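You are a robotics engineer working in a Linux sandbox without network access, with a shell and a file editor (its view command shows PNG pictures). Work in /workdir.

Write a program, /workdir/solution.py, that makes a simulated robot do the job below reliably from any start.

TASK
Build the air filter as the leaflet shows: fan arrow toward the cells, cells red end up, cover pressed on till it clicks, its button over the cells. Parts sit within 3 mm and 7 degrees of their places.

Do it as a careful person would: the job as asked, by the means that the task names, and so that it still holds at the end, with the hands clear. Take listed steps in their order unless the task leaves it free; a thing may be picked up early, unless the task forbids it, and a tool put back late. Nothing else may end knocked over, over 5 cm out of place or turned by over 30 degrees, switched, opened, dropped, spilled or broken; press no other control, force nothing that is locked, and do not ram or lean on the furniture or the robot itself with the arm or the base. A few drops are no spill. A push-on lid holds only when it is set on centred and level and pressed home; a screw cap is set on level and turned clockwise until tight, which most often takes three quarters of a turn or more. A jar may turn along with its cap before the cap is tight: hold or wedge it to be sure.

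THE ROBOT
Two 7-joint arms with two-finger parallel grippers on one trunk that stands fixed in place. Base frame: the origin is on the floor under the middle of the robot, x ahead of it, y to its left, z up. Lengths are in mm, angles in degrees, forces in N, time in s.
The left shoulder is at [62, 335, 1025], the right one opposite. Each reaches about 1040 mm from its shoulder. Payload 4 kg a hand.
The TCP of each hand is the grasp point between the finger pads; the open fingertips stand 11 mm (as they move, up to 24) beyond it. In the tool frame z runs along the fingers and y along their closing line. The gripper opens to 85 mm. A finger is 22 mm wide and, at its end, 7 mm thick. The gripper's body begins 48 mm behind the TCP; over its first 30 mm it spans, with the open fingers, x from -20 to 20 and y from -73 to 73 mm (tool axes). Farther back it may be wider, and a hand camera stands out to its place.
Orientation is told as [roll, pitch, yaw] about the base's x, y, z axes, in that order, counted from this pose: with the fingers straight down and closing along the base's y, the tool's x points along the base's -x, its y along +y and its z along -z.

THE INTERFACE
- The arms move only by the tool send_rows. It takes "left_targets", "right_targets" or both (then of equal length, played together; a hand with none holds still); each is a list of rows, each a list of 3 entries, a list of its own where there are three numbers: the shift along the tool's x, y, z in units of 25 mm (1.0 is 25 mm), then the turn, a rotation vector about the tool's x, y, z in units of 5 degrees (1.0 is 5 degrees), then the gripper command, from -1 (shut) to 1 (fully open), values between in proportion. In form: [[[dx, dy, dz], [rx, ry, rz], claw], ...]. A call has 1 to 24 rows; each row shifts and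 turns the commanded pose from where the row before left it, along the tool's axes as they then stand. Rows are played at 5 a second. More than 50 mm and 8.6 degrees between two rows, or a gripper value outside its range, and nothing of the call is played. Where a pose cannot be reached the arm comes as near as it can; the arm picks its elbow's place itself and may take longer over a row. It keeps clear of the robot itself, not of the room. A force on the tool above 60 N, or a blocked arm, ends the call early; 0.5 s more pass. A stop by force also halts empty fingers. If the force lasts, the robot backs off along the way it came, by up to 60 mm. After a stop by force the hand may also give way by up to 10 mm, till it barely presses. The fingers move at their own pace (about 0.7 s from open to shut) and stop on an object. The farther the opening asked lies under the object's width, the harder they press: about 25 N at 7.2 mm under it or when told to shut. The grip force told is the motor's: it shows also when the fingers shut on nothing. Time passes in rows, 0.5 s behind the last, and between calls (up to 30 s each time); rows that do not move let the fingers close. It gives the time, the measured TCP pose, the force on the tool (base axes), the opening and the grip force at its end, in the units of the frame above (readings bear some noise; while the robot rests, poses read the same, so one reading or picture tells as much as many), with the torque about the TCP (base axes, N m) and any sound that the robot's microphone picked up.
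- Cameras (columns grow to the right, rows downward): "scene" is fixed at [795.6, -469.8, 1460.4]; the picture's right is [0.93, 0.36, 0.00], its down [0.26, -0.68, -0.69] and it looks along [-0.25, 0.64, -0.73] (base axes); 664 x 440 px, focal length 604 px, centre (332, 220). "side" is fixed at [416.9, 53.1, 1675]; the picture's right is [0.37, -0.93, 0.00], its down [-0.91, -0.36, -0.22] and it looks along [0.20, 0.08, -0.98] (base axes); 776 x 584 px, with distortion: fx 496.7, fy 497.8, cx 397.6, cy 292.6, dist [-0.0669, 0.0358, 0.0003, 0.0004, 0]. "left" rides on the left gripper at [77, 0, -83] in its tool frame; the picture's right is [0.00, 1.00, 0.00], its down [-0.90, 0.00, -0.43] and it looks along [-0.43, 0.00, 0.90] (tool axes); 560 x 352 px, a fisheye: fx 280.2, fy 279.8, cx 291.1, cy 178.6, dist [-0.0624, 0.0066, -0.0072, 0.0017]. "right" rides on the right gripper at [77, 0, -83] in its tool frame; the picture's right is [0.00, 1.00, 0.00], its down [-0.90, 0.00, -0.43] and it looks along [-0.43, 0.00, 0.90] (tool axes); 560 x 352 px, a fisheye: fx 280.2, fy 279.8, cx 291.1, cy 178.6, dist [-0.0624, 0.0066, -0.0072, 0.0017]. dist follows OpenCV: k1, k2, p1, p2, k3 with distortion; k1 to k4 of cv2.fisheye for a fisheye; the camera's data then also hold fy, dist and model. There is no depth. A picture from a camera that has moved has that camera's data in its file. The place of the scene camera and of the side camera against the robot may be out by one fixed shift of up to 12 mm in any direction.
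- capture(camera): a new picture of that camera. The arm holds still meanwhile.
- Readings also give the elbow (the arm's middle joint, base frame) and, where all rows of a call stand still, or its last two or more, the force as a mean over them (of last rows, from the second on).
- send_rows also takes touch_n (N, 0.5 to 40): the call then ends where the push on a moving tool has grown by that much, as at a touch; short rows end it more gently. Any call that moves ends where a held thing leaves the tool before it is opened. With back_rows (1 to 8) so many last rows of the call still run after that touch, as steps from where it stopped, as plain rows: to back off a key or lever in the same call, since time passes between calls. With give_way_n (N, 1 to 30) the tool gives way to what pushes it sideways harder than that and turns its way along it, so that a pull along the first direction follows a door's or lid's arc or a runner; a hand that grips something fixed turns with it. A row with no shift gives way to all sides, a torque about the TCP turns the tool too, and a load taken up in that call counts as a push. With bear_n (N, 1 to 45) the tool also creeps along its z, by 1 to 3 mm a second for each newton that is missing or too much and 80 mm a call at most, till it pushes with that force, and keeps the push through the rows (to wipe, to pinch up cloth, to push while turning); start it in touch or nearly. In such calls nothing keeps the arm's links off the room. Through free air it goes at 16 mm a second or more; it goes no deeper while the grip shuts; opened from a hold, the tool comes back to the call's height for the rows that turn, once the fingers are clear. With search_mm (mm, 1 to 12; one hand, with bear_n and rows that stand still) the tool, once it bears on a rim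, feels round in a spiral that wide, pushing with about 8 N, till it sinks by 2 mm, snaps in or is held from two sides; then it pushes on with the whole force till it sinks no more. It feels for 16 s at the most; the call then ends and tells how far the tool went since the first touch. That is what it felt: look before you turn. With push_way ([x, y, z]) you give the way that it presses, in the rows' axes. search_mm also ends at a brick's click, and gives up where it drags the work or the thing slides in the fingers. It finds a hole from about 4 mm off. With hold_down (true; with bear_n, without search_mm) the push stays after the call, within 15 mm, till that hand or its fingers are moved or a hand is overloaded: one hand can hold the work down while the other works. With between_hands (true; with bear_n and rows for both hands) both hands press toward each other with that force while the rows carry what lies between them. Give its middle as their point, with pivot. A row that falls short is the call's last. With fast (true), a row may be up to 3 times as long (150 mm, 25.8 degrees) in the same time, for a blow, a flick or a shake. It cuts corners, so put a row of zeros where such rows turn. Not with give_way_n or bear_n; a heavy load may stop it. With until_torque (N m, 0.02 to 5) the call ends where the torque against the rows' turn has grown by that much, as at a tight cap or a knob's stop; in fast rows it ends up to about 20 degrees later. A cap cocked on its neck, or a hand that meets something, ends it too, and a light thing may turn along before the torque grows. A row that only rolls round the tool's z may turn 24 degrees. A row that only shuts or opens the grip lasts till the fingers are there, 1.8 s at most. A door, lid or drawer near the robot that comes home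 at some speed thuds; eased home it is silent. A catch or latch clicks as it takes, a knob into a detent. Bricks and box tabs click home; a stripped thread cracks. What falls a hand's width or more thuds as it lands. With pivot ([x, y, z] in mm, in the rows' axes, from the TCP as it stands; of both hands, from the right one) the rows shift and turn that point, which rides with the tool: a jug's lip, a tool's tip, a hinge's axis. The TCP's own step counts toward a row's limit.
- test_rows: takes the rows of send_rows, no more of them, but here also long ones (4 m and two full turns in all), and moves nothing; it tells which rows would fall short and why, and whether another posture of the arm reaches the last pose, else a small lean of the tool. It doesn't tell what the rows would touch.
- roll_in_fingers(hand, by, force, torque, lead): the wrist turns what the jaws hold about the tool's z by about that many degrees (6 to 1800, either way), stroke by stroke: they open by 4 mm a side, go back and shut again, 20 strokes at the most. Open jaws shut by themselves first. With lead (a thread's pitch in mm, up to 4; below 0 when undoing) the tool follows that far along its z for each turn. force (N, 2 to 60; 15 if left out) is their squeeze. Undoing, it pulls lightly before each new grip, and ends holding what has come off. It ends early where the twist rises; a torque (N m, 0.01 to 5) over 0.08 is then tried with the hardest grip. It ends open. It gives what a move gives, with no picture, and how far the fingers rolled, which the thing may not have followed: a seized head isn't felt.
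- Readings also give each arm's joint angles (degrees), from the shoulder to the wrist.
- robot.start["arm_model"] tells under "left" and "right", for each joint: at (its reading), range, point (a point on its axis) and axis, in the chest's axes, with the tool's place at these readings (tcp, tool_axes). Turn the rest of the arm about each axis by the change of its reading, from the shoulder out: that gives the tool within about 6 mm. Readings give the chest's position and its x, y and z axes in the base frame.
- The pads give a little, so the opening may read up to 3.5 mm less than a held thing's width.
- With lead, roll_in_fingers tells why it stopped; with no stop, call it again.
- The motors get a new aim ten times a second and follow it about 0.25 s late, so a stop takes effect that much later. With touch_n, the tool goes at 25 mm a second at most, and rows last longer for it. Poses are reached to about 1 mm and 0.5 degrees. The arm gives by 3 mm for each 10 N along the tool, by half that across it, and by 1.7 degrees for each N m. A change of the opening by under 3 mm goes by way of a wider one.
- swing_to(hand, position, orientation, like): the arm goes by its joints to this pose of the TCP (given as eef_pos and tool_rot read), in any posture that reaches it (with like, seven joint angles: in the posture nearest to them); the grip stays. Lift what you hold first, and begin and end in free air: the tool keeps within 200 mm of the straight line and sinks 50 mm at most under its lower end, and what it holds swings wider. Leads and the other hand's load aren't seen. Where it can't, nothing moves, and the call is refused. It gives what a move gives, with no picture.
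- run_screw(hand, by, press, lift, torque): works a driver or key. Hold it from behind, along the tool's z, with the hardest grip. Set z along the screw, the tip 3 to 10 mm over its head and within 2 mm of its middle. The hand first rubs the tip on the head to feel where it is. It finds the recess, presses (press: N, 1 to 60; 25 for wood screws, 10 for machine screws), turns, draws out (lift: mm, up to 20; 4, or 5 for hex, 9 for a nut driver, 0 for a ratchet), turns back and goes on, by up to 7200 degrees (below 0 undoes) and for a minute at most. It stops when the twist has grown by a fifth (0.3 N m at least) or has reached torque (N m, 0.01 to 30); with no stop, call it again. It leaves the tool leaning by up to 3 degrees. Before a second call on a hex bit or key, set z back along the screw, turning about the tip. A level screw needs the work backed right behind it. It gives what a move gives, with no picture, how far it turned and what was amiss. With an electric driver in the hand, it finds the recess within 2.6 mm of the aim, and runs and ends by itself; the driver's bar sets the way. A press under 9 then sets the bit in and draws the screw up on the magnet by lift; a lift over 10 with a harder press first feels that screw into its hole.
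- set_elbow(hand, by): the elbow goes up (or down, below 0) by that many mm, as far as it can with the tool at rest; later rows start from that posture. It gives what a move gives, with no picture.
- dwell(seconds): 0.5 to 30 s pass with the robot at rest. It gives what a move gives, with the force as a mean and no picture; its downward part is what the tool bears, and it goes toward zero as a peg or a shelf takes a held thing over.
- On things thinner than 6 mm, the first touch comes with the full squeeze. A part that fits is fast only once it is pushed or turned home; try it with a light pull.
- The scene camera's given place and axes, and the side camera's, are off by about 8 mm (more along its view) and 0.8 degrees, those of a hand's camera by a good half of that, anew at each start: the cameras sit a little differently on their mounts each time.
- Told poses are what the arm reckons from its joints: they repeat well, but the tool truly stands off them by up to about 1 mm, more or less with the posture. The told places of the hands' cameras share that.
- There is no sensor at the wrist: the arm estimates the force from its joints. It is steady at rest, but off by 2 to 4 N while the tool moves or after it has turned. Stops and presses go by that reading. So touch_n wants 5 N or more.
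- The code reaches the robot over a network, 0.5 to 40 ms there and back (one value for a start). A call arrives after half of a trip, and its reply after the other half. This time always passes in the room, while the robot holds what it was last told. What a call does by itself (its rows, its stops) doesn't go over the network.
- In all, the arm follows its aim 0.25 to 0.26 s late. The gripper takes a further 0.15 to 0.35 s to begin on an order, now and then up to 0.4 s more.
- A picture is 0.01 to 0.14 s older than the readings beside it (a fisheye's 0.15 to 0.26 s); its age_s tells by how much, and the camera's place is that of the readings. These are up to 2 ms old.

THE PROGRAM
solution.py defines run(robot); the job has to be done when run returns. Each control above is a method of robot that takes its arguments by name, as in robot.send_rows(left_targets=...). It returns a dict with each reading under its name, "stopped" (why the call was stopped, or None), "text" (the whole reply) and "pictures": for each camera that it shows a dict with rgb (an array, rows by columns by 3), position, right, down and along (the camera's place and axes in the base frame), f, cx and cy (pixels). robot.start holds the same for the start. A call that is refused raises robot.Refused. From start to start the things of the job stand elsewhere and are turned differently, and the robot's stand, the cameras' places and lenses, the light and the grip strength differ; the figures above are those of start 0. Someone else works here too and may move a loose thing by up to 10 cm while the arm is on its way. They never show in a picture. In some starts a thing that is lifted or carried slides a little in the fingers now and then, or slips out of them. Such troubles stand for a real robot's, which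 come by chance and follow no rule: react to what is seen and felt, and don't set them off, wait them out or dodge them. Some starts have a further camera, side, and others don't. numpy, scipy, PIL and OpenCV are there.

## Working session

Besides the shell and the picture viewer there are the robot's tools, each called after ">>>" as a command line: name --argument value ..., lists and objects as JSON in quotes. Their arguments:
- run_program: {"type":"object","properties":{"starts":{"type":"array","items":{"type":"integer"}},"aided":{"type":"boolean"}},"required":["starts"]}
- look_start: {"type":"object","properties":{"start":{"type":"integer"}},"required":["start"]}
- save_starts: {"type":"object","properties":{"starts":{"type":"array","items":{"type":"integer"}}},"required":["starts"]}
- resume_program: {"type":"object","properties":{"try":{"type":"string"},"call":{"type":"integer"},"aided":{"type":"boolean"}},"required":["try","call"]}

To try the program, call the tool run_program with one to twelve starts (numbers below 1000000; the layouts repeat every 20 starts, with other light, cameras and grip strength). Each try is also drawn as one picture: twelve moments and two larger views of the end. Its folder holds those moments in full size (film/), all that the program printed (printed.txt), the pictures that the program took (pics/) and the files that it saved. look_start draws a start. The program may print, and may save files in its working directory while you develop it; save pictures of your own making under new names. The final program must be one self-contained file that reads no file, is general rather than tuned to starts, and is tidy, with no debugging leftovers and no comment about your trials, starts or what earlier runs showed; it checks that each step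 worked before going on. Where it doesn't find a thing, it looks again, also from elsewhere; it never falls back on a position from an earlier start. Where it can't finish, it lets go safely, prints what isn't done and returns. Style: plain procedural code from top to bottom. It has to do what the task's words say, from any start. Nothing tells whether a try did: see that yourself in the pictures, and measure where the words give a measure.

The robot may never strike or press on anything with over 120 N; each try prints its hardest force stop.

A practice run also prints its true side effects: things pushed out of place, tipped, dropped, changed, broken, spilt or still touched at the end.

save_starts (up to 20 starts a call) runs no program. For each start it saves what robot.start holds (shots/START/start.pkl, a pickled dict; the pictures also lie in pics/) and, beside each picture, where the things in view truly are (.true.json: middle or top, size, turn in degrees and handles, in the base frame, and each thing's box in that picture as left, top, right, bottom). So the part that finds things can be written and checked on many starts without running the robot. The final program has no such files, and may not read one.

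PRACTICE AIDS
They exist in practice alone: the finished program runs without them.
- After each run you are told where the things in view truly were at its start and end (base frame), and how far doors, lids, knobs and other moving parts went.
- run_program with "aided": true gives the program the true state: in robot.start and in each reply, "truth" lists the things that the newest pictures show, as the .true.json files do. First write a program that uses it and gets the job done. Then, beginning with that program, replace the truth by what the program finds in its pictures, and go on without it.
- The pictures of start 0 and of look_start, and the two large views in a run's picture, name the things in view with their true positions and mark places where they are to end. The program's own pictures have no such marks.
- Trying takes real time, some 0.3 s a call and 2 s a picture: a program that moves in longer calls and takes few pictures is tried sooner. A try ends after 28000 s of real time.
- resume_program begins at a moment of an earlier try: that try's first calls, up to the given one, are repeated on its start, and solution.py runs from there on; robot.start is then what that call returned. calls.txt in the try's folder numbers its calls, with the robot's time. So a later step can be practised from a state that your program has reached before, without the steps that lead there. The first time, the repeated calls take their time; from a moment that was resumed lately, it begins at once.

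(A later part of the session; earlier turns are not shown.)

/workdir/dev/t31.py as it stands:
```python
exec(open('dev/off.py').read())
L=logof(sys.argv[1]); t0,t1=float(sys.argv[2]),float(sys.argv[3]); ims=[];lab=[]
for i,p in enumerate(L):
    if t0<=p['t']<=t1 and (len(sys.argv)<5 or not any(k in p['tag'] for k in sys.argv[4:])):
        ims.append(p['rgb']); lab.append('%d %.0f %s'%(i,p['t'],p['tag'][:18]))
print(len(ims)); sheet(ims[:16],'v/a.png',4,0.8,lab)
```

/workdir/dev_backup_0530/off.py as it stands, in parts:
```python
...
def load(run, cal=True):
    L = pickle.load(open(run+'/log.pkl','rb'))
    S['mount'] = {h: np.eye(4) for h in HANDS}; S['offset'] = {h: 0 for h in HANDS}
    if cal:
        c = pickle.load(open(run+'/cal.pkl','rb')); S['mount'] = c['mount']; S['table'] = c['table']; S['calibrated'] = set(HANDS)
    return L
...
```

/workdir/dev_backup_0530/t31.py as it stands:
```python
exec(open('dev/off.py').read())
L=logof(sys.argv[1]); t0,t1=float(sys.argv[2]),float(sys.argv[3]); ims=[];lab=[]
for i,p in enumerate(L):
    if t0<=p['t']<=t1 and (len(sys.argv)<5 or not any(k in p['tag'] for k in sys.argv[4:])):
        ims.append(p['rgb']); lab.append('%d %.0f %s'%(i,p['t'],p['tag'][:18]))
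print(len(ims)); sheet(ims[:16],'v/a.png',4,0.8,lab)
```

>>> run_program --starts '[200,201,202,203,204,205,206,207,208,209,210,211]' --aided true

```text
start 200: the program ran to its end; ended at 427 s after 210 calls; force stops 0; side effects: none; picture: runs/021_start200/film.png
truly, at the start (base frame, mm): filter housing middle [629.0, -50.0, 743.0], turned 87.0 degrees; dust filter middle [495.0, 34.0, 750.0], turned -68.0 degrees; carbon block middle [471.0, 149.0, 750.0], turned 122.0 degrees; carbon block middle [740.0, 211.0, 750.0], turned 177.0 degrees; filter fan middle [670.0, 233.0, 750.0], turned 97.0 degrees; battery cell middle [609.0, 80.0, 748.0], turned 91.0 degrees; battery cell middle [750.0, -74.0, 748.0], turned -125.0 degrees; filter cover middle [781.0, 93.0, 745.0], turned -133.0 degrees; air filter leaflet middle [854.0, 303.0, 863.0], turned -45.0 degrees
truly, at the end (base frame, mm): filter housing middle [629.0, -51.0, 743.0], turned 87.0 degrees; dust filter middle [625.0, -107.0, 754.0], turned 86.0 degrees; carbon block middle [626.0, -87.0, 754.0], turned -93.0 degrees; carbon block middle [628.0, -64.0, 754.0], turned 87.0 degrees; filter fan middle [629.0, -42.0, 754.0], turned 86.0 degrees; battery cell middle [631.0, -21.0, 752.0], turned 93.0 degrees; battery cell middle [632.0, 2.0, 752.0], turned -70.0 degrees; filter cover middle [629.0, -51.0, 764.0], turned 87.0 degrees
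378 pick cover False 85.2 0.1
The air filter is built.

start 201: the program ran to its end; ended at 418 s after 216 calls; force stops 0; side effects: none; picture: runs/021_start201/film.png
truly, at the start (base frame, mm): filter housing middle [525.0, 183.0, 743.0], turned 114.0 degrees; dust filter middle [578.0, -112.0, 750.0], turned 170.0 degrees; carbon block middle [710.0, 121.0, 750.0], turned -124.0 degrees; carbon block middle [382.0, 144.0, 750.0], turned -125.0 degrees; filter fan middle [749.0, -66.0, 750.0], turned 57.0 degrees; battery cell middle [562.0, 39.0, 748.0], turned -12.0 degrees; battery cell middle [681.0, -131.0, 748.0], turned -119.0 degrees; filter cover middle [440.0, 23.0, 745.0], turned 132.0 degrees; air filter leaflet middle [820.0, 282.0, 863.0], turned -36.0 degrees; yellow cloth middle [811.0, -281.0, 747.0], its own corners [[762.0, -280.0, 731.0], [836.0, -336.0, 731.0], [891.0, -294.0, 731.0], [784.0, -158.0, 731.0]], 27% lying open
truly, at the end (base frame, mm): filter housing middle [525.0, 183.0, 743.0], turned 114.0 degrees; dust filter middle [547.0, 132.0, 754.0], turned 114.0 degrees; carbon block middle [539.0, 150.0, 754.0], turned 113.0 degrees; carbon block middle [530.0, 172.0, 754.0], turned -67.0 degrees; filter fan middle [521.0, 192.0, 754.0], turned 114.0 degrees; battery cell middle [513.0, 211.0, 752.0], turned -95.0 degrees; battery cell middle [503.0, 232.0, 752.0], turned -109.0 degrees; filter cover middle [525.0, 183.0, 764.0], turned 114.0 degrees
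The air filter is built.

start 202: the program ran to its end; ended at 457 s after 228 calls; force stops 0; side effects: none; picture: runs/021_start202/film.png
truly, at the start (base frame, mm): filter housing middle [623.0, -60.0, 743.0], turned 141.0 degrees; dust filter middle [385.0, -33.0, 750.0], turned -127.0 degrees; carbon block middle [671.0, 7.0, 750.0], turned -169.0 degrees; carbon block middle [612.0, 181.0, 750.0], turned 143.0 degrees; filter fan middle [432.0, 47.0, 750.0], turned -43.0 degrees; battery cell middle [544.0, -99.0, 748.0], turned 8.0 degrees; battery cell middle [677.0, -183.0, 748.0], turned -40.0 degrees; filter cover middle [563.0, 74.0, 745.0], turned 31.0 degrees; air filter leaflet middle [791.0, 251.0, 863.0], turned -47.0 degrees; yellow cloth middle [775.0, -317.0, 747.0], its own corners [[727.0, -315.0, 731.0], [801.0, -371.0, 731.0], [856.0, -329.0, 731.0], [749.0, -194.0, 731.0]], 27% lying open
truly, at the end (base frame, mm): filter housing middle [624.0, -61.0, 743.0], turned 142.0 degrees; dust filter middle [668.0, -96.0, 754.0], turned 142.0 degrees; carbon block middle [653.0, -84.0, 754.0], turned 142.0 degrees; carbon block middle [634.0, -69.0, 754.0], turned 141.0 degrees; filter fan middle [617.0, -56.0, 754.0], turned 142.0 degrees; battery cell middle [600.0, -43.0, 752.0], turned -81.0 degrees; battery cell middle [582.0, -28.0, 752.0], turned -16.0 degrees; filter cover middle [624.0, -61.0, 764.0], turned 141.0 degrees
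403 pick cover False 85.3 0.1
The air filter is built.

start 203: the program ran to its end; ended at 392 s after 208 calls; force stops 0; side effects: none; picture: runs/021_start203/film.png
truly, at the start (base frame, mm): filter housing middle [656.0, 140.0, 743.0], turned 26.0 degrees; dust filter middle [622.0, 244.0, 750.0], turned 169.0 degrees; carbon block middle [494.0, 26.0, 750.0], turned -94.0 degrees; carbon block middle [644.0, -22.0, 750.0], turned 17.0 degrees; filter fan middle [681.0, 36.0, 750.0], turned -167.0 degrees; battery cell middle [518.0, 81.0, 748.0], turned -179.0 degrees; battery cell middle [647.0, -178.0, 748.0], turned 44.0 degrees; filter cover middle [437.0, 121.0, 745.0], turned -135.0 degrees
truly, at the end (base frame, mm): filter housing middle [653.0, 137.0, 743.0], turned 26.0 degrees; dust filter middle [602.0, 112.0, 754.0], turned -154.0 degrees; carbon block middle [620.0, 121.0, 754.0], turned -154.0 degrees; carbon block middle [641.0, 132.0, 754.0], turned 26.0 degrees; filter fan middle [661.0, 141.0, 754.0], turned 26.0 degrees; battery cell middle [680.0, 150.0, 752.0], turned -93.0 degrees; battery cell middle [701.0, 161.0, 752.0], turned 112.0 degrees; filter cover middle [653.0, 137.0, 764.0], turned 26.0 degrees
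The air filter is built.

start 204: the program ran to its end; ended at 489 s after 241 calls; force stops 0; side effects: none; picture: runs/021_start204/film.png
truly, at the start (base frame, mm): filter housing middle [613.0, 65.0, 743.0], turned 34.0 degrees; dust filter middle [363.0, 55.0, 750.0], turned 43.0 degrees; carbon block middle [540.0, -85.0, 750.0], turned -10.0 degrees; carbon block middle [453.0, -46.0, 750.0], turned -52.0 degrees; filter fan middle [642.0, 208.0, 750.0], turned 65.0 degrees; battery cell middle [616.0, -170.0, 748.0], turned 20.0 degrees; battery cell middle [747.0, -183.0, 748.0], turned -138.0 degrees; filter cover middle [466.0, 173.0, 745.0], turned 55.0 degrees; air filter leaflet middle [789.0, 271.0, 863.0], turned -46.0 degrees
truly, at the end (base frame, mm): filter housing middle [612.0, 10.0, 743.0], turned 35.0 degrees; dust filter middle [566.0, -22.0, 754.0], turned -145.0 degrees; carbon block middle [602.0, 3.0, 754.0], turned -145.0 degrees; carbon block middle [582.0, -11.0, 754.0], turned -144.0 degrees; filter fan middle [619.0, 15.0, 754.0], turned 35.0 degrees; battery cell middle [656.0, 41.0, 752.0], turned -156.0 degrees; battery cell middle [636.0, 28.0, 752.0], turned -92.0 degrees; filter cover middle [612.0, 10.0, 764.0], turned 35.0 degrees
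308 LOST [-13. -87.]
322 RELOCATE cell True 0.77 [ 626.11 -146.73  738.64] [-1.  0. -0.]  err [ 0.1 -0.7 -0.4] tilt 90
322 plan cell ('right', ('tip', -90), 129, 50)
355 plan cell ('right', ('tip', -90), 129, 50)
The air filter is built.

start 205: the program ran to its end; ended at 422 s after 215 calls; force stops 0; side effects: none; picture: runs/021_start205/film.png
truly, at the start (base frame, mm): filter housing middle [635.0, 33.0, 743.0], turned 136.0 degrees; dust filter middle [610.0, -53.0, 750.0], turned 137.0 degrees; carbon block middle [631.0, 159.0, 750.0], turned 36.0 degrees; carbon block middle [519.0, -69.0, 750.0], turned 91.0 degrees; filter fan middle [501.0, -155.0, 750.0], turned 170.0 degrees; battery cell middle [520.0, 36.0, 748.0], turned -73.0 degrees; battery cell middle [556.0, -141.0, 748.0], turned 156.0 degrees; filter cover middle [511.0, 153.0, 745.0], turned -130.0 degrees; yellow cloth middle [775.0, -317.0, 747.0], its own corners [[727.0, -315.0, 731.0], [801.0, -371.0, 731.0], [856.0, -329.0, 731.0], [749.0, -194.0, 731.0]], 27% lying open; air filter leaflet middle [779.0, 264.0, 863.0], turned -53.0 degrees
truly, at the end (base frame, mm): filter housing middle [634.0, 34.0, 743.0], turned 136.0 degrees; dust filter middle [674.0, -5.0, 754.0], turned -44.0 degrees; carbon block middle [642.0, 25.0, 754.0], turned 136.0 degrees; carbon block middle [659.0, 9.0, 754.0], turned 136.0 degrees; filter fan middle [627.0, 40.0, 754.0], turned 136.0 degrees; battery cell middle [595.0, 72.0, 752.0], turned -167.0 degrees; battery cell middle [612.0, 56.0, 752.0], turned -154.0 degrees; filter cover middle [634.0, 34.0, 764.0], turned 136.0 degrees
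375 pick cover False 85.3 0.1
The air filter is built.

start 206: the program ran to its end; ended at 427 s after 203 calls; force stops 0; side effects: none; picture: runs/021_start206/film.png
truly, at the start (base frame, mm): filter housing middle [655.0, -34.0, 743.0], turned -143.0 degrees; dust filter middle [416.0, -89.0, 750.0], turned -167.0 degrees; carbon block middle [665.0, 160.0, 750.0], turned -11.0 degrees; carbon block middle [618.0, 73.0, 750.0], turned 146.0 degrees; filter fan middle [588.0, 9.0, 750.0], turned -32.0 degrees; battery cell middle [478.0, -79.0, 748.0], turned -121.0 degrees; battery cell middle [629.0, -228.0, 748.0], turned 40.0 degrees; filter cover middle [483.0, 131.0, 745.0], turned 98.0 degrees; air filter leaflet middle [809.0, 262.0, 863.0], turned -48.0 degrees; yellow cloth middle [775.0, -317.0, 747.0], its own corners [[727.0, -315.0, 731.0], [801.0, -371.0, 731.0], [856.0, -329.0, 731.0], [749.0, -194.0, 731.0]], 27% lying open
truly, at the end (base frame, mm): filter housing middle [652.0, -34.0, 743.0], turned -141.0 degrees; dust filter middle [696.0, 1.0, 754.0], turned -141.0 degrees; carbon block middle [662.0, -27.0, 754.0], turned 39.0 degrees; carbon block middle [681.0, -12.0, 754.0], turned 39.0 degrees; filter fan middle [646.0, -40.0, 754.0], turned -141.0 degrees; battery cell middle [611.0, -68.0, 752.0], turned -130.0 degrees; battery cell middle [628.0, -53.0, 752.0], turned 139.0 degrees; filter cover middle [652.0, -34.0, 764.0], turned -141.0 degrees
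385 pick cover False 85.2 0.1
The air filter is built.

start 207: the program ran to its end; ended at 426 s after 210 calls; force stops 0; side effects: none; picture: runs/021_start207/film.png
truly, at the start (base frame, mm): filter housing middle [541.0, -80.0, 743.0], turned -118.0 degrees; dust filter middle [520.0, 144.0, 750.0], turned -130.0 degrees; carbon block middle [619.0, 152.0, 750.0], turned -147.0 degrees; carbon block middle [674.0, -165.0, 750.0], turned 95.0 degrees; filter fan middle [656.0, 96.0, 750.0], turned -15.0 degrees; battery cell middle [612.0, -132.0, 748.0], turned 104.0 degrees; battery cell middle [725.0, -314.0, 748.0], turned 66.0 degrees; filter cover middle [722.0, -8.0, 745.0], turned 177.0 degrees
truly, at the end (base frame, mm): filter housing middle [541.0, -78.0, 743.0], turned -117.0 degrees; dust filter middle [567.0, -28.0, 754.0], turned -117.0 degrees; carbon block middle [547.0, -67.0, 754.0], turned 62.0 degrees; carbon block middle [558.0, -45.0, 754.0], turned 63.0 degrees; filter fan middle [537.0, -85.0, 754.0], turned -117.0 degrees; battery cell middle [516.0, -125.0, 752.0], turned -168.0 degrees; battery cell middle [527.0, -105.0, 752.0], turned 177.0 degrees; filter cover middle [541.0, -78.0, 764.0], turned -117.0 degrees
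The air filter is built.

start 208: the program ran to its end; ended at 428 s after 209 calls; force stops 0; side effects: none; picture: runs/021_start208/film.png
truly, at the start (base frame, mm): filter housing middle [683.0, 54.0, 743.0], turned 38.0 degrees; dust filter middle [399.0, 22.0, 750.0], turned 155.0 degrees; carbon block middle [346.0, 73.0, 750.0], turned -158.0 degrees; carbon block middle [588.0, -7.0, 750.0], turned 44.0 degrees; filter fan middle [591.0, 132.0, 750.0], turned -165.0 degrees; battery cell middle [538.0, 32.0, 748.0], turned -112.0 degrees; battery cell middle [687.0, -46.0, 748.0], turned 17.0 degrees; filter cover middle [482.0, 126.0, 745.0], turned 51.0 degrees; air filter leaflet middle [822.0, 290.0, 863.0], turned -51.0 degrees
truly, at the end (base frame, mm): filter housing middle [679.0, 51.0, 743.0], turned 39.0 degrees; dust filter middle [635.0, 15.0, 754.0], turned 39.0 degrees; carbon block middle [650.0, 27.0, 754.0], turned 39.0 degrees; carbon block middle [669.0, 43.0, 754.0], turned 38.0 degrees; filter fan middle [685.0, 56.0, 754.0], turned 40.0 degrees; battery cell middle [702.0, 69.0, 752.0], turned 129.0 degrees; battery cell middle [720.0, 84.0, 752.0], turned 94.0 degrees; filter cover middle [679.0, 51.0, 764.0], turned 39.0 degrees
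The air filter is built.

start 209: the program ran to its end; ended at 422 s after 213 calls; force stops 0; side effects: none; picture: runs/021_start209/film.png
truly, at the start (base frame, mm): filter housing middle [559.0, -95.0, 743.0], turned 73.0 degrees; dust filter middle [652.0, 127.0, 750.0], turned -87.0 degrees; carbon block middle [419.0, 31.0, 750.0], turned -44.0 degrees; carbon block middle [420.0, 165.0, 750.0], turned 141.0 degrees; filter fan middle [617.0, -186.0, 750.0], turned -129.0 degrees; battery cell middle [508.0, 0.0, 748.0], turned -7.0 degrees; battery cell middle [731.0, -204.0, 748.0], turned -175.0 degrees; filter cover middle [608.0, 69.0, 745.0], turned -52.0 degrees; air filter leaflet middle [785.0, 257.0, 863.0], turned -57.0 degrees
truly, at the end (base frame, mm): filter housing middle [560.0, -93.0, 743.0], turned 73.0 degrees; dust filter middle [544.0, -146.0, 754.0], turned 73.0 degrees; carbon block middle [550.0, -127.0, 754.0], turned 73.0 degrees; carbon block middle [557.0, -105.0, 754.0], turned 73.0 degrees; filter fan middle [563.0, -84.0, 754.0], turned 73.0 degrees; battery cell middle [576.0, -41.0, 752.0], turned -93.0 degrees; battery cell middle [570.0, -63.0, 752.0], turned -74.0 degrees; filter cover middle [560.0, -93.0, 764.0], turned 73.0 degrees
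The air filter is built.

start 210: the program ran to its end; ended at 438 s after 214 calls; force stops 0; side effects: none; picture: runs/021_start210/film.png
truly, at the start (base frame, mm): filter housing middle [615.0, -78.0, 743.0], turned 105.0 degrees; dust filter middle [587.0, 50.0, 750.0], turned 56.0 degrees; carbon block middle [536.0, 99.0, 750.0], turned 80.0 degrees; carbon block middle [454.0, -53.0, 750.0], turned -107.0 degrees; filter fan middle [743.0, -125.0, 750.0], turned 131.0 degrees; battery cell middle [479.0, 89.0, 748.0], turned 24.0 degrees; battery cell middle [765.0, -59.0, 748.0], turned 41.0 degrees; filter cover middle [462.0, 194.0, 745.0], turned 76.0 degrees; air filter leaflet middle [742.0, 233.0, 863.0], turned -41.0 degrees; yellow cloth middle [811.0, -281.0, 747.0], its own corners [[762.0, -280.0, 731.0], [836.0, -336.0, 731.0], [891.0, -294.0, 731.0], [784.0, -158.0, 731.0]], 27% lying open
truly, at the end (base frame, mm): filter housing middle [617.0, -79.0, 743.0], turned 105.0 degrees; dust filter middle [631.0, -134.0, 754.0], turned -75.0 degrees; carbon block middle [620.0, -91.0, 754.0], turned 104.0 degrees; carbon block middle [626.0, -115.0, 754.0], turned 105.0 degrees; filter fan middle [615.0, -71.0, 754.0], turned 105.0 degrees; battery cell middle [609.0, -50.0, 752.0], turned 28.0 degrees; battery cell middle [603.0, -28.0, 752.0], turned 122.0 degrees; filter cover middle [617.0, -79.0, 764.0], turned 105.0 degrees; air filter leaflet middle [742.0, 233.0, 863.0], turned -41.0 degrees
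The air filter is built.

start 211: the program ran to its end; ended at 429 s after 210 calls; force stops 0; side effects: none; picture: runs/021_start211/film.png
truly, at the start (base frame, mm): filter housing middle [648.0, 196.0, 743.0], turned 133.0 degrees; dust filter middle [611.0, 70.0, 750.0], turned -45.0 degrees; carbon block middle [746.0, -47.0, 750.0], turned -107.0 degrees; carbon block middle [410.0, 51.0, 750.0], turned 18.0 degrees; filter fan middle [556.0, -84.0, 750.0], turned -8.0 degrees; battery cell middle [686.0, 25.0, 748.0], turned 47.0 degrees; battery cell middle [704.0, -139.0, 748.0], turned 154.0 degrees; filter cover middle [527.0, 116.0, 745.0], turned 4.0 degrees; air filter leaflet middle [851.0, 351.0, 863.0], turned -44.0 degrees
truly, at the end (base frame, mm): filter housing middle [649.0, 192.0, 743.0], turned 133.0 degrees; dust filter middle [687.0, 151.0, 754.0], turned -47.0 degrees; carbon block middle [657.0, 183.0, 754.0], turned -47.0 degrees; carbon block middle [673.0, 166.0, 754.0], turned -47.0 degrees; filter fan middle [643.0, 199.0, 754.0], turned 133.0 degrees; battery cell middle [628.0, 215.0, 752.0], turned 57.0 degrees; battery cell middle [612.0, 232.0, 752.0], turned 149.0 degrees; filter cover middle [649.0, 192.0, 764.0], turned 133.0 degrees
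160 plan carbon block ('right', ('tip', 0), 15, 12)
195 plan carbon block ('right', ('tip', 0), 15, 12)
The air filter is built.
```

```bash
cd /workdir && echo "true forces:"; grep -h " holding True" runs/021_*/notes.txt | awk '{print $NF}' | sort -n | awk '{a[NR]=$1} END{print NR, a[1],a[2],a[3],a[int(NR/2)],a[NR]}'; echo false:; grep " holding False" runs/021_*/notes.txt; python - <<'EOF'
import pickle, numpy as np
L=pickle.load(open('runs/021_start204/log.pkl','rb')); last=None
for i,p in enumerate(L):
    for t in p['truth']:
        if t['name']=='filter housing':
            c=np.array(t['centre'])
            if last is not None and np.linalg.norm(c-last[0])>4: print(last[1:], '->', i,p['t'],p['tag'],p['hand'],p['tool'][:3,3].round(),c-last[0])
            last=(c,i,p['t'],p['tag'],p['tool'][:3,3].round())
EOF
grep -c "stop" runs/021_start204/notes.txt; grep -E "stop|SLID" runs/021_start204/notes.txt | cut -c1-150
```

```text
true forces:
609 15.1 15.7 15.7 25.9 42.8
false:
runs/021_start204/notes.txt:307 holding False cell -9.2 0.0
(10, 86.1, 'take_stock<run<run', array([532.,   4., 818.])) -> 11 89.8 take_stock<run<run right [549.  25. 817.] [ -1. -55.   0.]
7
160 stop stopped in row 16 (left hand): the force on the tool changed by as much as was asked; the commanded pose now l [566.6 -22.4 782.7]
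204 stop stopped in row 16 (right hand): the force on the tool changed by as much as was asked; the commanded pose now  [581.8  -10.1  782.48]
245 stop stopped in row 16 (left hand): the force on the tool changed by as much as was asked; the commanded pose now l [604.8   4.9 781.6]
307 stop stopped in row 10 (right hand): the held thing left the tool; the commanded pose is now the measured one [651.9  -66.6  844.18]
351 stop stopped in row 16 (right hand): the force on the tool changed by as much as was asked; the commanded pose now  [636.3   28.8  781.98]
391 stop stopped in row 8 (right hand): the force on the tool changed by as much as was asked; the commanded pose now l [473.5  -91.8  767.78]
478 stop stopped in row 9 (left hand): the force on the tool changed by as much as was asked; the commanded pose now li [612.6  10.1 780. ]
```

>>> run_program --starts '[212,213,214,215,216,217,218,219,320,341,362,383]' --aided true

```text
start 212: the program ran to its end; ended at 601 s after 299 calls; force stops 0; side effects: none; picture: runs/022_start212/film.png
truly, at the start (base frame, mm): filter housing middle [556.0, 63.0, 743.0], turned -63.0 degrees; dust filter middle [507.0, 242.0, 750.0], turned -177.0 degrees; carbon block middle [701.0, 20.0, 750.0], turned -76.0 degrees; carbon block middle [657.0, -97.0, 750.0], turned 115.0 degrees; filter fan middle [724.0, 128.0, 750.0], turned 37.0 degrees; battery cell middle [486.0, -1.0, 748.0], turned 147.0 degrees; battery cell middle [794.0, -157.0, 748.0], turned 145.0 degrees; filter cover middle [667.0, 255.0, 745.0], turned -16.0 degrees; air filter leaflet middle [878.0, 346.0, 863.0], turned -46.0 degrees
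truly, at the end (base frame, mm): filter housing middle [555.0, 65.0, 743.0], turned -64.0 degrees; dust filter middle [530.0, 116.0, 754.0], turned 116.0 degrees; carbon block middle [549.0, 77.0, 754.0], turned 116.0 degrees; carbon block middle [539.0, 98.0, 754.0], turned 116.0 degrees; filter fan middle [559.0, 58.0, 754.0], turned -64.0 degrees; battery cell middle [578.0, 18.0, 752.0], turned 144.0 degrees; battery cell middle [568.0, 38.0, 752.0], turned 20.0 degrees; filter cover middle [555.0, 65.0, 764.0], turned -64.0 degrees
302 LOST [ 28. -92.]
302 pick cell False 26.4 0.1
322 RELOCATE cell True 0.75 [477.21  11.55 738.25] [-1.  0.  0.]  err [-0.8  0.5 -0.7] tilt 90
322 plan cell ('right', ('tip', 90), 139, 40)
343 LOST [123.  51.]
360 RELOCATE cell True 0.71 [ 691.26 -141.45  738.25] [-1.  0. -0.]  err [-0.7  0.6 -0.7] tilt 90
360 plan cell ('right', ('tip', 90), 139, 40)
360 plan cell ('right', ('tip', -90), 125, 50)
399 plan cell ('left', ('tip', 90), 140, 40)
441 plan cell ('right', ('tip', 90), 139, 40)
538 LOST [-25. 114.]
553 RELOCATE cover True 0.84 [660.11 220.83 744.75] [0. 0. 1.]  err [ 0.1 -0.2 -0.2] tilt 0
The air filter is built.

start 213: the program ran to its end; ended at 468 s after 247 calls; force stops 0; side effects: none; picture: runs/022_start213/film.png
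truly, at the start (base frame, mm): filter housing middle [702.0, -25.0, 743.0], turned -129.0 degrees; dust filter middle [545.0, 84.0, 750.0], turned -86.0 degrees; carbon block middle [723.0, 318.0, 750.0], turned -16.0 degrees; carbon block middle [529.0, 151.0, 750.0], turned -116.0 degrees; filter fan middle [737.0, -114.0, 750.0], turned 165.0 degrees; battery cell middle [636.0, 99.0, 748.0], turned -18.0 degrees; battery cell middle [790.0, 50.0, 748.0], turned -2.0 degrees; filter cover middle [733.0, 191.0, 745.0], turned 119.0 degrees
truly, at the end (base frame, mm): filter housing middle [703.0, -24.0, 743.0], turned -128.0 degrees; dust filter middle [738.0, 20.0, 754.0], turned -129.0 degrees; carbon block middle [711.0, -14.0, 754.0], turned -128.0 degrees; carbon block middle [726.0, 4.0, 754.0], turned -128.0 degrees; filter fan middle [698.0, -31.0, 754.0], turned -129.0 degrees; battery cell middle [684.0, -48.0, 752.0], turned -2.0 degrees; battery cell middle [670.0, -66.0, 752.0], turned 22.0 degrees; filter cover middle [703.0, -24.0, 764.0], turned -128.0 degrees
167 plan carbon block ('left', ('tip', 0), 2, 0)
197 plan carbon block ('left', ('tip', 0), 2, 0)
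274 plan fan ('right', ('tip', 0), 7, 6)
278 pick fan False 85.3 0.0
315 pick cell False 85.3 0.1
379 plan cover ('left', ('tip', 0), 1, 0)
The air filter is built.

start 214: the program ran to its end; ended at 394 s after 195 calls; force stops 0; side effects: none; picture: runs/022_start214/film.png
truly, at the start (base frame, mm): filter housing middle [700.0, 86.0, 743.0], turned -132.0 degrees; dust filter middle [515.0, 20.0, 750.0], turned 127.0 degrees; carbon block middle [608.0, 94.0, 750.0], turned 76.0 degrees; carbon block middle [589.0, 28.0, 750.0], turned 151.0 degrees; filter fan middle [740.0, -62.0, 750.0], turned 98.0 degrees; battery cell middle [580.0, 161.0, 748.0], turned 149.0 degrees; battery cell middle [664.0, -113.0, 748.0], turned -47.0 degrees; filter cover middle [565.0, 272.0, 745.0], turned -146.0 degrees; air filter leaflet middle [851.0, 328.0, 863.0], turned -45.0 degrees; yellow cloth middle [846.0, -246.0, 747.0], its own corners [[797.0, -245.0, 731.0], [872.0, -301.0, 731.0], [927.0, -258.0, 731.0], [819.0, -123.0, 731.0]], 27% lying open
truly, at the end (base frame, mm): filter housing middle [701.0, 87.0, 743.0], turned -132.0 degrees; dust filter middle [738.0, 129.0, 754.0], turned -132.0 degrees; carbon block middle [709.0, 96.0, 754.0], turned -132.0 degrees; carbon block middle [725.0, 114.0, 754.0], turned -132.0 degrees; filter fan middle [695.0, 80.0, 754.0], turned -132.0 degrees; battery cell middle [681.0, 64.0, 752.0], turned -106.0 degrees; battery cell middle [665.0, 47.0, 752.0], turned 94.0 degrees; filter cover middle [701.0, 87.0, 764.0], turned -132.0 degrees
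The air filter is built.

start 215: the program ran to its end; ended at 460 s after 246 calls; force stops 0; side effects: none; picture: runs/022_start215/film.png
truly, at the start (base frame, mm): filter housing middle [704.0, 163.0, 743.0], turned -7.0 degrees; dust filter middle [707.0, -3.0, 750.0], turned 114.0 degrees; carbon block middle [615.0, -42.0, 750.0], turned -67.0 degrees; carbon block middle [548.0, 195.0, 750.0], turned -158.0 degrees; filter fan middle [752.0, -89.0, 750.0], turned 165.0 degrees; battery cell middle [698.0, 69.0, 748.0], turned -7.0 degrees; battery cell middle [721.0, -153.0, 748.0], turned 110.0 degrees; filter cover middle [864.0, 33.0, 745.0], turned 171.0 degrees; yellow cloth middle [625.0, -372.0, 747.0], its own corners [[591.0, -337.0, 731.0], [604.0, -429.0, 731.0], [673.0, -438.0, 731.0], [693.0, -266.0, 731.0]], 27% lying open
truly, at the end (base frame, mm): filter housing middle [700.0, 164.0, 743.0], turned -6.0 degrees; dust filter middle [644.0, 170.0, 754.0], turned 174.0 degrees; carbon block middle [663.0, 168.0, 754.0], turned -6.0 degrees; carbon block middle [687.0, 165.0, 754.0], turned 174.0 degrees; filter fan middle [708.0, 163.0, 754.0], turned -6.0 degrees; battery cell middle [730.0, 161.0, 752.0], turned -100.0 degrees; battery cell middle [752.0, 158.0, 752.0], turned 146.0 degrees; filter cover middle [700.0, 164.0, 764.0], turned -6.0 degrees; yellow cloth middle [625.0, -372.0, 747.0], its own corners [[591.0, -337.0, 731.0], [604.0, -429.0, 731.0], [673.0, -438.0, 731.0], [693.0, -266.0, 731.0]], 27% lying open
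228 plan fan ('right', ('tip', 0), 10, 6)
382 plan cover ('left', ('tip', 0), 62, 30)
The air filter is built.

start 216: the program ran to its end; ended at 423 s after 211 calls; force stops 0; side effects: none; picture: runs/022_start216/film.png
truly, at the start (base frame, mm): filter housing middle [673.0, -80.0, 743.0], turned -171.0 degrees; dust filter middle [359.0, 150.0, 750.0], turned 36.0 degrees; carbon block middle [556.0, 61.0, 750.0], turned -30.0 degrees; carbon block middle [695.0, 117.0, 750.0], turned 148.0 degrees; filter fan middle [554.0, -48.0, 750.0], turned 73.0 degrees; battery cell middle [402.0, 104.0, 748.0], turned -146.0 degrees; battery cell middle [576.0, -133.0, 748.0], turned -66.0 degrees; filter cover middle [520.0, 145.0, 745.0], turned -144.0 degrees; yellow cloth middle [811.0, -281.0, 747.0], its own corners [[762.0, -280.0, 731.0], [836.0, -336.0, 731.0], [891.0, -294.0, 731.0], [784.0, -158.0, 731.0]], 27% lying open
truly, at the end (base frame, mm): filter housing middle [676.0, -79.0, 743.0], turned -171.0 degrees; dust filter middle [732.0, -71.0, 754.0], turned 9.0 degrees; carbon block middle [712.0, -74.0, 754.0], turned -171.0 degrees; carbon block middle [689.0, -78.0, 754.0], turned -171.0 degrees; filter fan middle [668.0, -81.0, 754.0], turned -171.0 degrees; battery cell middle [646.0, -84.0, 752.0], turned -168.0 degrees; battery cell middle [623.0, -88.0, 752.0], turned -70.0 degrees; filter cover middle [676.0, -79.0, 764.0], turned -171.0 degrees
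The air filter is built.

start 217: the program ran to its end; ended at 461 s after 231 calls; force stops 0; side effects: none; picture: runs/022_start217/film.png
truly, at the start (base frame, mm): filter housing middle [569.0, -80.0, 743.0], turned 80.0 degrees; dust filter middle [379.0, 105.0, 750.0], turned -174.0 degrees; carbon block middle [424.0, 158.0, 750.0], turned 37.0 degrees; carbon block middle [425.0, -14.0, 750.0], turned -68.0 degrees; filter fan middle [709.0, -60.0, 750.0], turned 95.0 degrees; battery cell middle [780.0, 55.0, 748.0], turned 101.0 degrees; battery cell middle [638.0, -211.0, 748.0], turned -137.0 degrees; filter cover middle [646.0, 75.0, 745.0], turned -58.0 degrees
truly, at the end (base frame, mm): filter housing middle [570.0, -79.0, 743.0], turned 80.0 degrees; dust filter middle [560.0, -134.0, 754.0], turned 80.0 degrees; carbon block middle [568.0, -92.0, 754.0], turned -100.0 degrees; carbon block middle [564.0, -115.0, 754.0], turned 80.0 degrees; filter fan middle [571.0, -71.0, 754.0], turned 80.0 degrees; battery cell middle [579.0, -27.0, 752.0], turned -151.0 degrees; battery cell middle [575.0, -49.0, 752.0], turned 153.0 degrees; filter cover middle [570.0, -79.0, 764.0], turned 80.0 degrees
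370 pick cover False 84.8 0.0
392 LOST [141.  15.]
406 RELOCATE cover True 0.91 [622.5  120.06 744.81] [0. 0. 1.]  err [-1.5  1.1 -0.2] tilt 0
The air filter is built.

start 218: the program ran to its end; ended at 424 s after 215 calls; force stops 0; side effects: none; picture: runs/022_start218/film.png
truly, at the start (base frame, mm): filter housing middle [526.0, 36.0, 743.0], turned -128.0 degrees; dust filter middle [355.0, 121.0, 750.0], turned -77.0 degrees; carbon block middle [538.0, -135.0, 750.0], turned 67.0 degrees; carbon block middle [470.0, 195.0, 750.0], turned -92.0 degrees; filter fan middle [705.0, -126.0, 750.0], turned 52.0 degrees; battery cell middle [597.0, -7.0, 748.0], turned -60.0 degrees; battery cell middle [681.0, -28.0, 748.0], turned -164.0 degrees; filter cover middle [668.0, 163.0, 745.0], turned -73.0 degrees; air filter leaflet middle [834.0, 298.0, 863.0], turned -45.0 degrees; yellow cloth middle [811.0, -281.0, 747.0], its own corners [[762.0, -280.0, 731.0], [836.0, -336.0, 731.0], [891.0, -294.0, 731.0], [784.0, -158.0, 731.0]], 27% lying open
truly, at the end (base frame, mm): filter housing middle [525.0, 35.0, 743.0], turned -129.0 degrees; dust filter middle [560.0, 79.0, 754.0], turned 51.0 degrees; carbon block middle [532.0, 45.0, 754.0], turned 52.0 degrees; carbon block middle [547.0, 63.0, 754.0], turned -129.0 degrees; filter fan middle [519.0, 28.0, 754.0], turned -129.0 degrees; battery cell middle [506.0, 11.0, 752.0], turned 37.0 degrees; battery cell middle [491.0, -7.0, 752.0], turned -49.0 degrees; filter cover middle [525.0, 35.0, 764.0], turned -129.0 degrees
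The air filter is built.

start 219: the program ran to its end; ended at 507 s after 259 calls; force stops 0; side effects: none; picture: runs/022_start219/film.png
truly, at the start (base frame, mm): filter housing middle [549.0, 18.0, 743.0], turned -174.0 degrees; dust filter middle [490.0, 109.0, 750.0], turned 111.0 degrees; carbon block middle [686.0, 244.0, 750.0], turned -22.0 degrees; carbon block middle [443.0, 146.0, 750.0], turned -65.0 degrees; filter fan middle [705.0, -61.0, 750.0], turned 156.0 degrees; battery cell middle [679.0, 50.0, 748.0], turned 139.0 degrees; battery cell middle [729.0, -203.0, 748.0], turned 127.0 degrees; filter cover middle [587.0, 194.0, 745.0], turned -17.0 degrees; yellow cloth middle [846.0, -246.0, 747.0], its own corners [[797.0, -245.0, 731.0], [872.0, -301.0, 731.0], [927.0, -258.0, 731.0], [819.0, -123.0, 731.0]], 27% lying open; air filter leaflet middle [838.0, 324.0, 863.0], turned -48.0 degrees
truly, at the end (base frame, mm): filter housing middle [549.0, 19.0, 743.0], turned -174.0 degrees; dust filter middle [604.0, 25.0, 754.0], turned -174.0 degrees; carbon block middle [562.0, 20.0, 754.0], turned 6.0 degrees; carbon block middle [585.0, 22.0, 754.0], turned 6.0 degrees; filter fan middle [541.0, 18.0, 754.0], turned -174.0 degrees; battery cell middle [519.0, 16.0, 752.0], turned 131.0 degrees; battery cell middle [497.0, 14.0, 752.0], turned 69.0 degrees; filter cover middle [549.0, 19.0, 764.0], turned -174.0 degrees
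289 LOST [-154.  241.]
289 pick cell False 26.0 0.0
306 RELOCATE cell True 0.65 [ 768.9  -188.11  738.89] [-1.  0.  0.]  err [-0.1 -0.1 -0.1] tilt 90
306 plan cell ('right', ('tip', 0), 11, 10)
349 plan cell ('right', ('tip', 0), 11, 10)
388 plan cell ('left', ('tip', 90), 133, 40)
The air filter is built.

start 320: the program ran to its end; ended at 594 s after 292 calls; force stops 0; side effects: none; picture: runs/022_start320/film.png
truly, at the start (base frame, mm): filter housing middle [629.0, -50.0, 743.0], turned 87.0 degrees; dust filter middle [495.0, 34.0, 750.0], turned -68.0 degrees; carbon block middle [471.0, 149.0, 750.0], turned 122.0 degrees; carbon block middle [740.0, 211.0, 750.0], turned 177.0 degrees; filter fan middle [670.0, 233.0, 750.0], turned 97.0 degrees; battery cell middle [609.0, 80.0, 748.0], turned 91.0 degrees; battery cell middle [750.0, -74.0, 748.0], turned -125.0 degrees; filter cover middle [781.0, 93.0, 745.0], turned -133.0 degrees; air filter leaflet middle [854.0, 303.0, 863.0], turned -45.0 degrees; yellow cloth middle [846.0, -246.0, 747.0], its own corners [[797.0, -245.0, 731.0], [872.0, -301.0, 731.0], [927.0, -258.0, 731.0], [819.0, -123.0, 731.0]], 27% lying open
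truly, at the end (base frame, mm): filter housing middle [535.0, -27.0, 743.0], turned 88.0 degrees; dust filter middle [534.0, -84.0, 754.0], turned 88.0 degrees; carbon block middle [535.0, -63.0, 754.0], turned -92.0 degrees; carbon block middle [535.0, -39.0, 754.0], turned -92.0 degrees; filter fan middle [536.0, -18.0, 754.0], turned 88.0 degrees; battery cell middle [537.0, 3.0, 752.0], turned 98.0 degrees; battery cell middle [537.0, 26.0, 752.0], turned -64.0 degrees; filter cover middle [535.0, -27.0, 764.0], turned 88.0 degrees
239 LOST [177. -37.]
254 RELOCATE carbon block True 0.71 [698.42 188.56 740.21] [-1.  0.  0.]  err [-0.6 -0.4  0.2] tilt 90
254 plan carbon block ('left', ('tip', 0), 6, 0)
285 plan carbon block ('right', ('tip', 90), 137, 30)
534 PUSH failed -32.74
539 confirm housing False 0.57 456 err [ 95.8 -13.8 -71.8] tilt 1
568 RELOCATE housing True 0.42 [534.13 -27.44 743.21] [0. 0. 1.]  err [-0.9 -0.4  0.2] tilt 0
The air filter is built.

start 341: the program ran to its end; ended at 431 s after 225 calls; force stops 0; side effects: none; picture: runs/022_start341/film.png
truly, at the start (base frame, mm): filter housing middle [525.0, 183.0, 743.0], turned 114.0 degrees; dust filter middle [578.0, -112.0, 750.0], turned 170.0 degrees; carbon block middle [710.0, 121.0, 750.0], turned -124.0 degrees; carbon block middle [382.0, 144.0, 750.0], turned -125.0 degrees; filter fan middle [749.0, -66.0, 750.0], turned 57.0 degrees; battery cell middle [562.0, 39.0, 748.0], turned -12.0 degrees; battery cell middle [681.0, -131.0, 748.0], turned -119.0 degrees; filter cover middle [440.0, 23.0, 745.0], turned 132.0 degrees; air filter leaflet middle [820.0, 282.0, 863.0], turned -36.0 degrees
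truly, at the end (base frame, mm): filter housing middle [524.0, 186.0, 743.0], turned 114.0 degrees; dust filter middle [547.0, 134.0, 754.0], turned 114.0 degrees; carbon block middle [539.0, 153.0, 754.0], turned 114.0 degrees; carbon block middle [529.0, 174.0, 754.0], turned -66.0 degrees; filter fan middle [520.0, 194.0, 754.0], turned 114.0 degrees; battery cell middle [512.0, 214.0, 752.0], turned -112.0 degrees; battery cell middle [503.0, 234.0, 752.0], turned -17.0 degrees; filter cover middle [524.0, 186.0, 764.0], turned 114.0 degrees
The air filter is built.

start 362: the program ran to its end; ended at 515 s after 248 calls; force stops 0; side effects: none; picture: runs/022_start362/film.png
truly, at the start (base frame, mm): filter housing middle [623.0, -60.0, 743.0], turned 141.0 degrees; dust filter middle [385.0, -33.0, 750.0], turned -127.0 degrees; carbon block middle [671.0, 7.0, 750.0], turned -169.0 degrees; carbon block middle [612.0, 181.0, 750.0], turned 143.0 degrees; filter fan middle [432.0, 47.0, 750.0], turned -43.0 degrees; battery cell middle [544.0, -99.0, 748.0], turned 8.0 degrees; battery cell middle [677.0, -183.0, 748.0], turned -40.0 degrees; filter cover middle [563.0, 74.0, 745.0], turned 31.0 degrees; yellow cloth middle [775.0, -317.0, 747.0], its own corners [[727.0, -315.0, 731.0], [801.0, -371.0, 731.0], [856.0, -329.0, 731.0], [749.0, -194.0, 731.0]], 27% lying open; air filter leaflet middle [791.0, 251.0, 863.0], turned -47.0 degrees
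truly, at the end (base frame, mm): filter housing middle [625.0, -59.0, 743.0], turned 141.0 degrees; dust filter middle [669.0, -94.0, 754.0], turned -39.0 degrees; carbon block middle [654.0, -82.0, 754.0], turned 141.0 degrees; carbon block middle [635.0, -67.0, 754.0], turned 141.0 degrees; filter fan middle [618.0, -54.0, 754.0], turned 141.0 degrees; battery cell middle [602.0, -40.0, 752.0], turned -83.0 degrees; battery cell middle [583.0, -27.0, 752.0], turned -14.0 degrees; filter cover middle [625.0, -59.0, 764.0], turned 141.0 degrees
156 LOST [-58.  79.]
172 RELOCATE dust filter True 0.79 [ 598.42 -145.09  749.87] [0. 0. 1.]  err [ 0.4 -0.1 -0.1] tilt 0
197 LOST [-52.  80.]
212 RELOCATE dust filter True 0.75 [ 610.85 -152.    749.87] [0. 0. 1.]  err [-0.2  0.  -0.1] tilt 0
The air filter is built.

start 383: the program ran to its end; ended at 406 s after 214 calls; force stops 0; side effects: none; picture: runs/022_start383/film.png
truly, at the start (base frame, mm): filter housing middle [656.0, 140.0, 743.0], turned 26.0 degrees; dust filter middle [622.0, 244.0, 750.0], turned 169.0 degrees; carbon block middle [494.0, 26.0, 750.0], turned -94.0 degrees; carbon block middle [644.0, -22.0, 750.0], turned 17.0 degrees; filter fan middle [681.0, 36.0, 750.0], turned -167.0 degrees; battery cell middle [518.0, 81.0, 748.0], turned -179.0 degrees; battery cell middle [647.0, -178.0, 748.0], turned 44.0 degrees; filter cover middle [437.0, 121.0, 745.0], turned -135.0 degrees; air filter leaflet middle [936.0, 285.0, 863.0], turned -43.0 degrees; yellow cloth middle [882.0, -281.0, 747.0], its own corners [[833.0, -280.0, 731.0], [907.0, -336.0, 731.0], [962.0, -294.0, 731.0], [855.0, -158.0, 731.0]], 27% lying open
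truly, at the end (base frame, mm): filter housing middle [656.0, 138.0, 743.0], turned 25.0 degrees; dust filter middle [605.0, 114.0, 754.0], turned -154.0 degrees; carbon block middle [623.0, 123.0, 754.0], turned -155.0 degrees; carbon block middle [645.0, 133.0, 754.0], turned 25.0 degrees; filter fan middle [665.0, 142.0, 754.0], turned 25.0 degrees; battery cell middle [684.0, 152.0, 752.0], turned -95.0 degrees; battery cell middle [705.0, 162.0, 752.0], turned 111.0 degrees; filter cover middle [656.0, 138.0, 764.0], turned 25.0 degrees
The air filter is built.
```

```bash
cd /workdir && awk '$1>=495' runs/022_start320/notes.txt | cut -c1-330; python dev/t31.py runs/022_start320 505 600
```

```text
501 PIC 63 pick<install<build
501 confirm cover True 0.85 102 err [-1.5 -0.2  0.7] tilt 0
509 settle 0.23
511 holding True cover 0.1 25.5
511 PIC 64 pick<install<build
514 holding True cover 0.1 25.1
514 pick cover True 54.1 25.1
520 holding True cover 0.1 25.3
520 PIC 65 load<approach
520 inhand [-0.06 -1.15 21.46] 0.09 err [1.  5.4 9.7] tilt 0
520 confirm housing True 0.57 456 err [-0.2 -0.8  0.2] tilt 0
520 holding True cover 0.1 25.3
523 holding True cover 0.1 26.0
526 stop stopped in row 11 (left hand): the force on the tool changed by as much as was asked; the commanded pose now l [628.5 -46.8 804.6]
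526 holding True cover 0.1 25.7
526 PIC 66 load<approach
526 inhand [-1.68 -0.85 26.85] 0.3 err [1.1 2.9 5.4] tilt 9
526 SLID cover [-1.61  0.31  5.38] 0.0 err [1.1 2.9 5.4] tilt 9
528 settle 0.31
528 holding True cover 0.1 25.8
530 stop stopped in row 7 (left hand): the force on the tool changed by as much as was asked; the commanded pose now li [627.8 -43.9 797.2]
530 lower cover 8.06 [1.0, 1.7, 2.1] False
530 holding True cover 0.1 25.1
530 PIC 67 load<push_home
530 inhand [-3.880e+00 -1.000e-02  3.464e+01] 0.35 err [ 0.3  2.6 -3. ] tilt 3
530 SLID cover [-2.2   0.84  7.79] -0.0 err [ 0.3  2.6 -3. ] tilt 3
530 holding True cover 0.1 25.1
532 press 25 False ["left joints allow a turn about the tool's z of: [130.0, -280.0]"] z 796.6
534 press 40 False ["left joints allow a turn about the tool's z of: [130.0, -280.0]"] z 764.4
534 PUSH failed -32.74
537 holding True cover 0.4 26.3
539 holding True cover 0.4 26.5
539 PIC 68 load<approach
539 inhand [-3.88 -0.08 34.64] 0.05 err [ -0.5   1.1 -36.7] tilt 4
539 confirm housing False 0.57 456 err [ 95.8 -13.8 -71.8] tilt 1
543 PIC 69 load<relocate
543 inhand [-3.88  0.32 34.64] 0.03 err [-13.1   7.8 -32.4] tilt 27
548 PIC 70 load<relocate
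548 inhand [-3.88  0.62 34.64] 0.02 err [ -0.6 -15.  -32.6] tilt 27
556 PIC 71 load<relocate
556 inhand [-3.88  0.4  34.64] 0.02 err [ 13.    7.3 -32.1] tilt 27
564 PIC 72 load<relocate
564 inhand [-3.880e+00 -3.000e-02  3.464e+01] 0.03 err [-13.3  -6.6 -31.9] tilt 27
568 PIC 73 load<relocate
568 inhand [-3.88 -0.14 34.64] 0.03 err [  0.5  14.6 -32. ] tilt 26
568 RELOCATE housing True 0.42 [534.13 -27.44 743.21] [0. 0. 1.]  err [-0.9 -0.4  0.2] tilt 0
568 holding True cover 0.1 25.1
572 holding True cover 0.1 24.8
575 PIC 74 load<approach
575 inhand [-5.900e+00  2.000e-02  3.912e+01] 0.06 err [  0.5   0.4 -40.5] tilt 3
575 SLID cover [-2.02  0.16  4.48] -0.0 err [  0.5   0.4 -40.5] tilt 3
578 settle 0.37
578 holding True cover 0.1 25.1
580 lower cover -4.44 [-0.5, 0.1, 0.1] False
580 holding True cover 0.1 24.5
582 press 25 False ["left joints allow a turn about the tool's z of: [150.0, -290.0]"] z 768.9
584 press 40 True ["left joints allow a turn about the tool's z of: [150.0, -290.0]", 'heard: snap'] z 758.7
589 insert True True
589 PIC 75 sits_in<install<build
589 sits cover True 0.86 95 [-0.63 -0.87  0.57] err [-0.  -1.1  0.5] tilt 0
12
```

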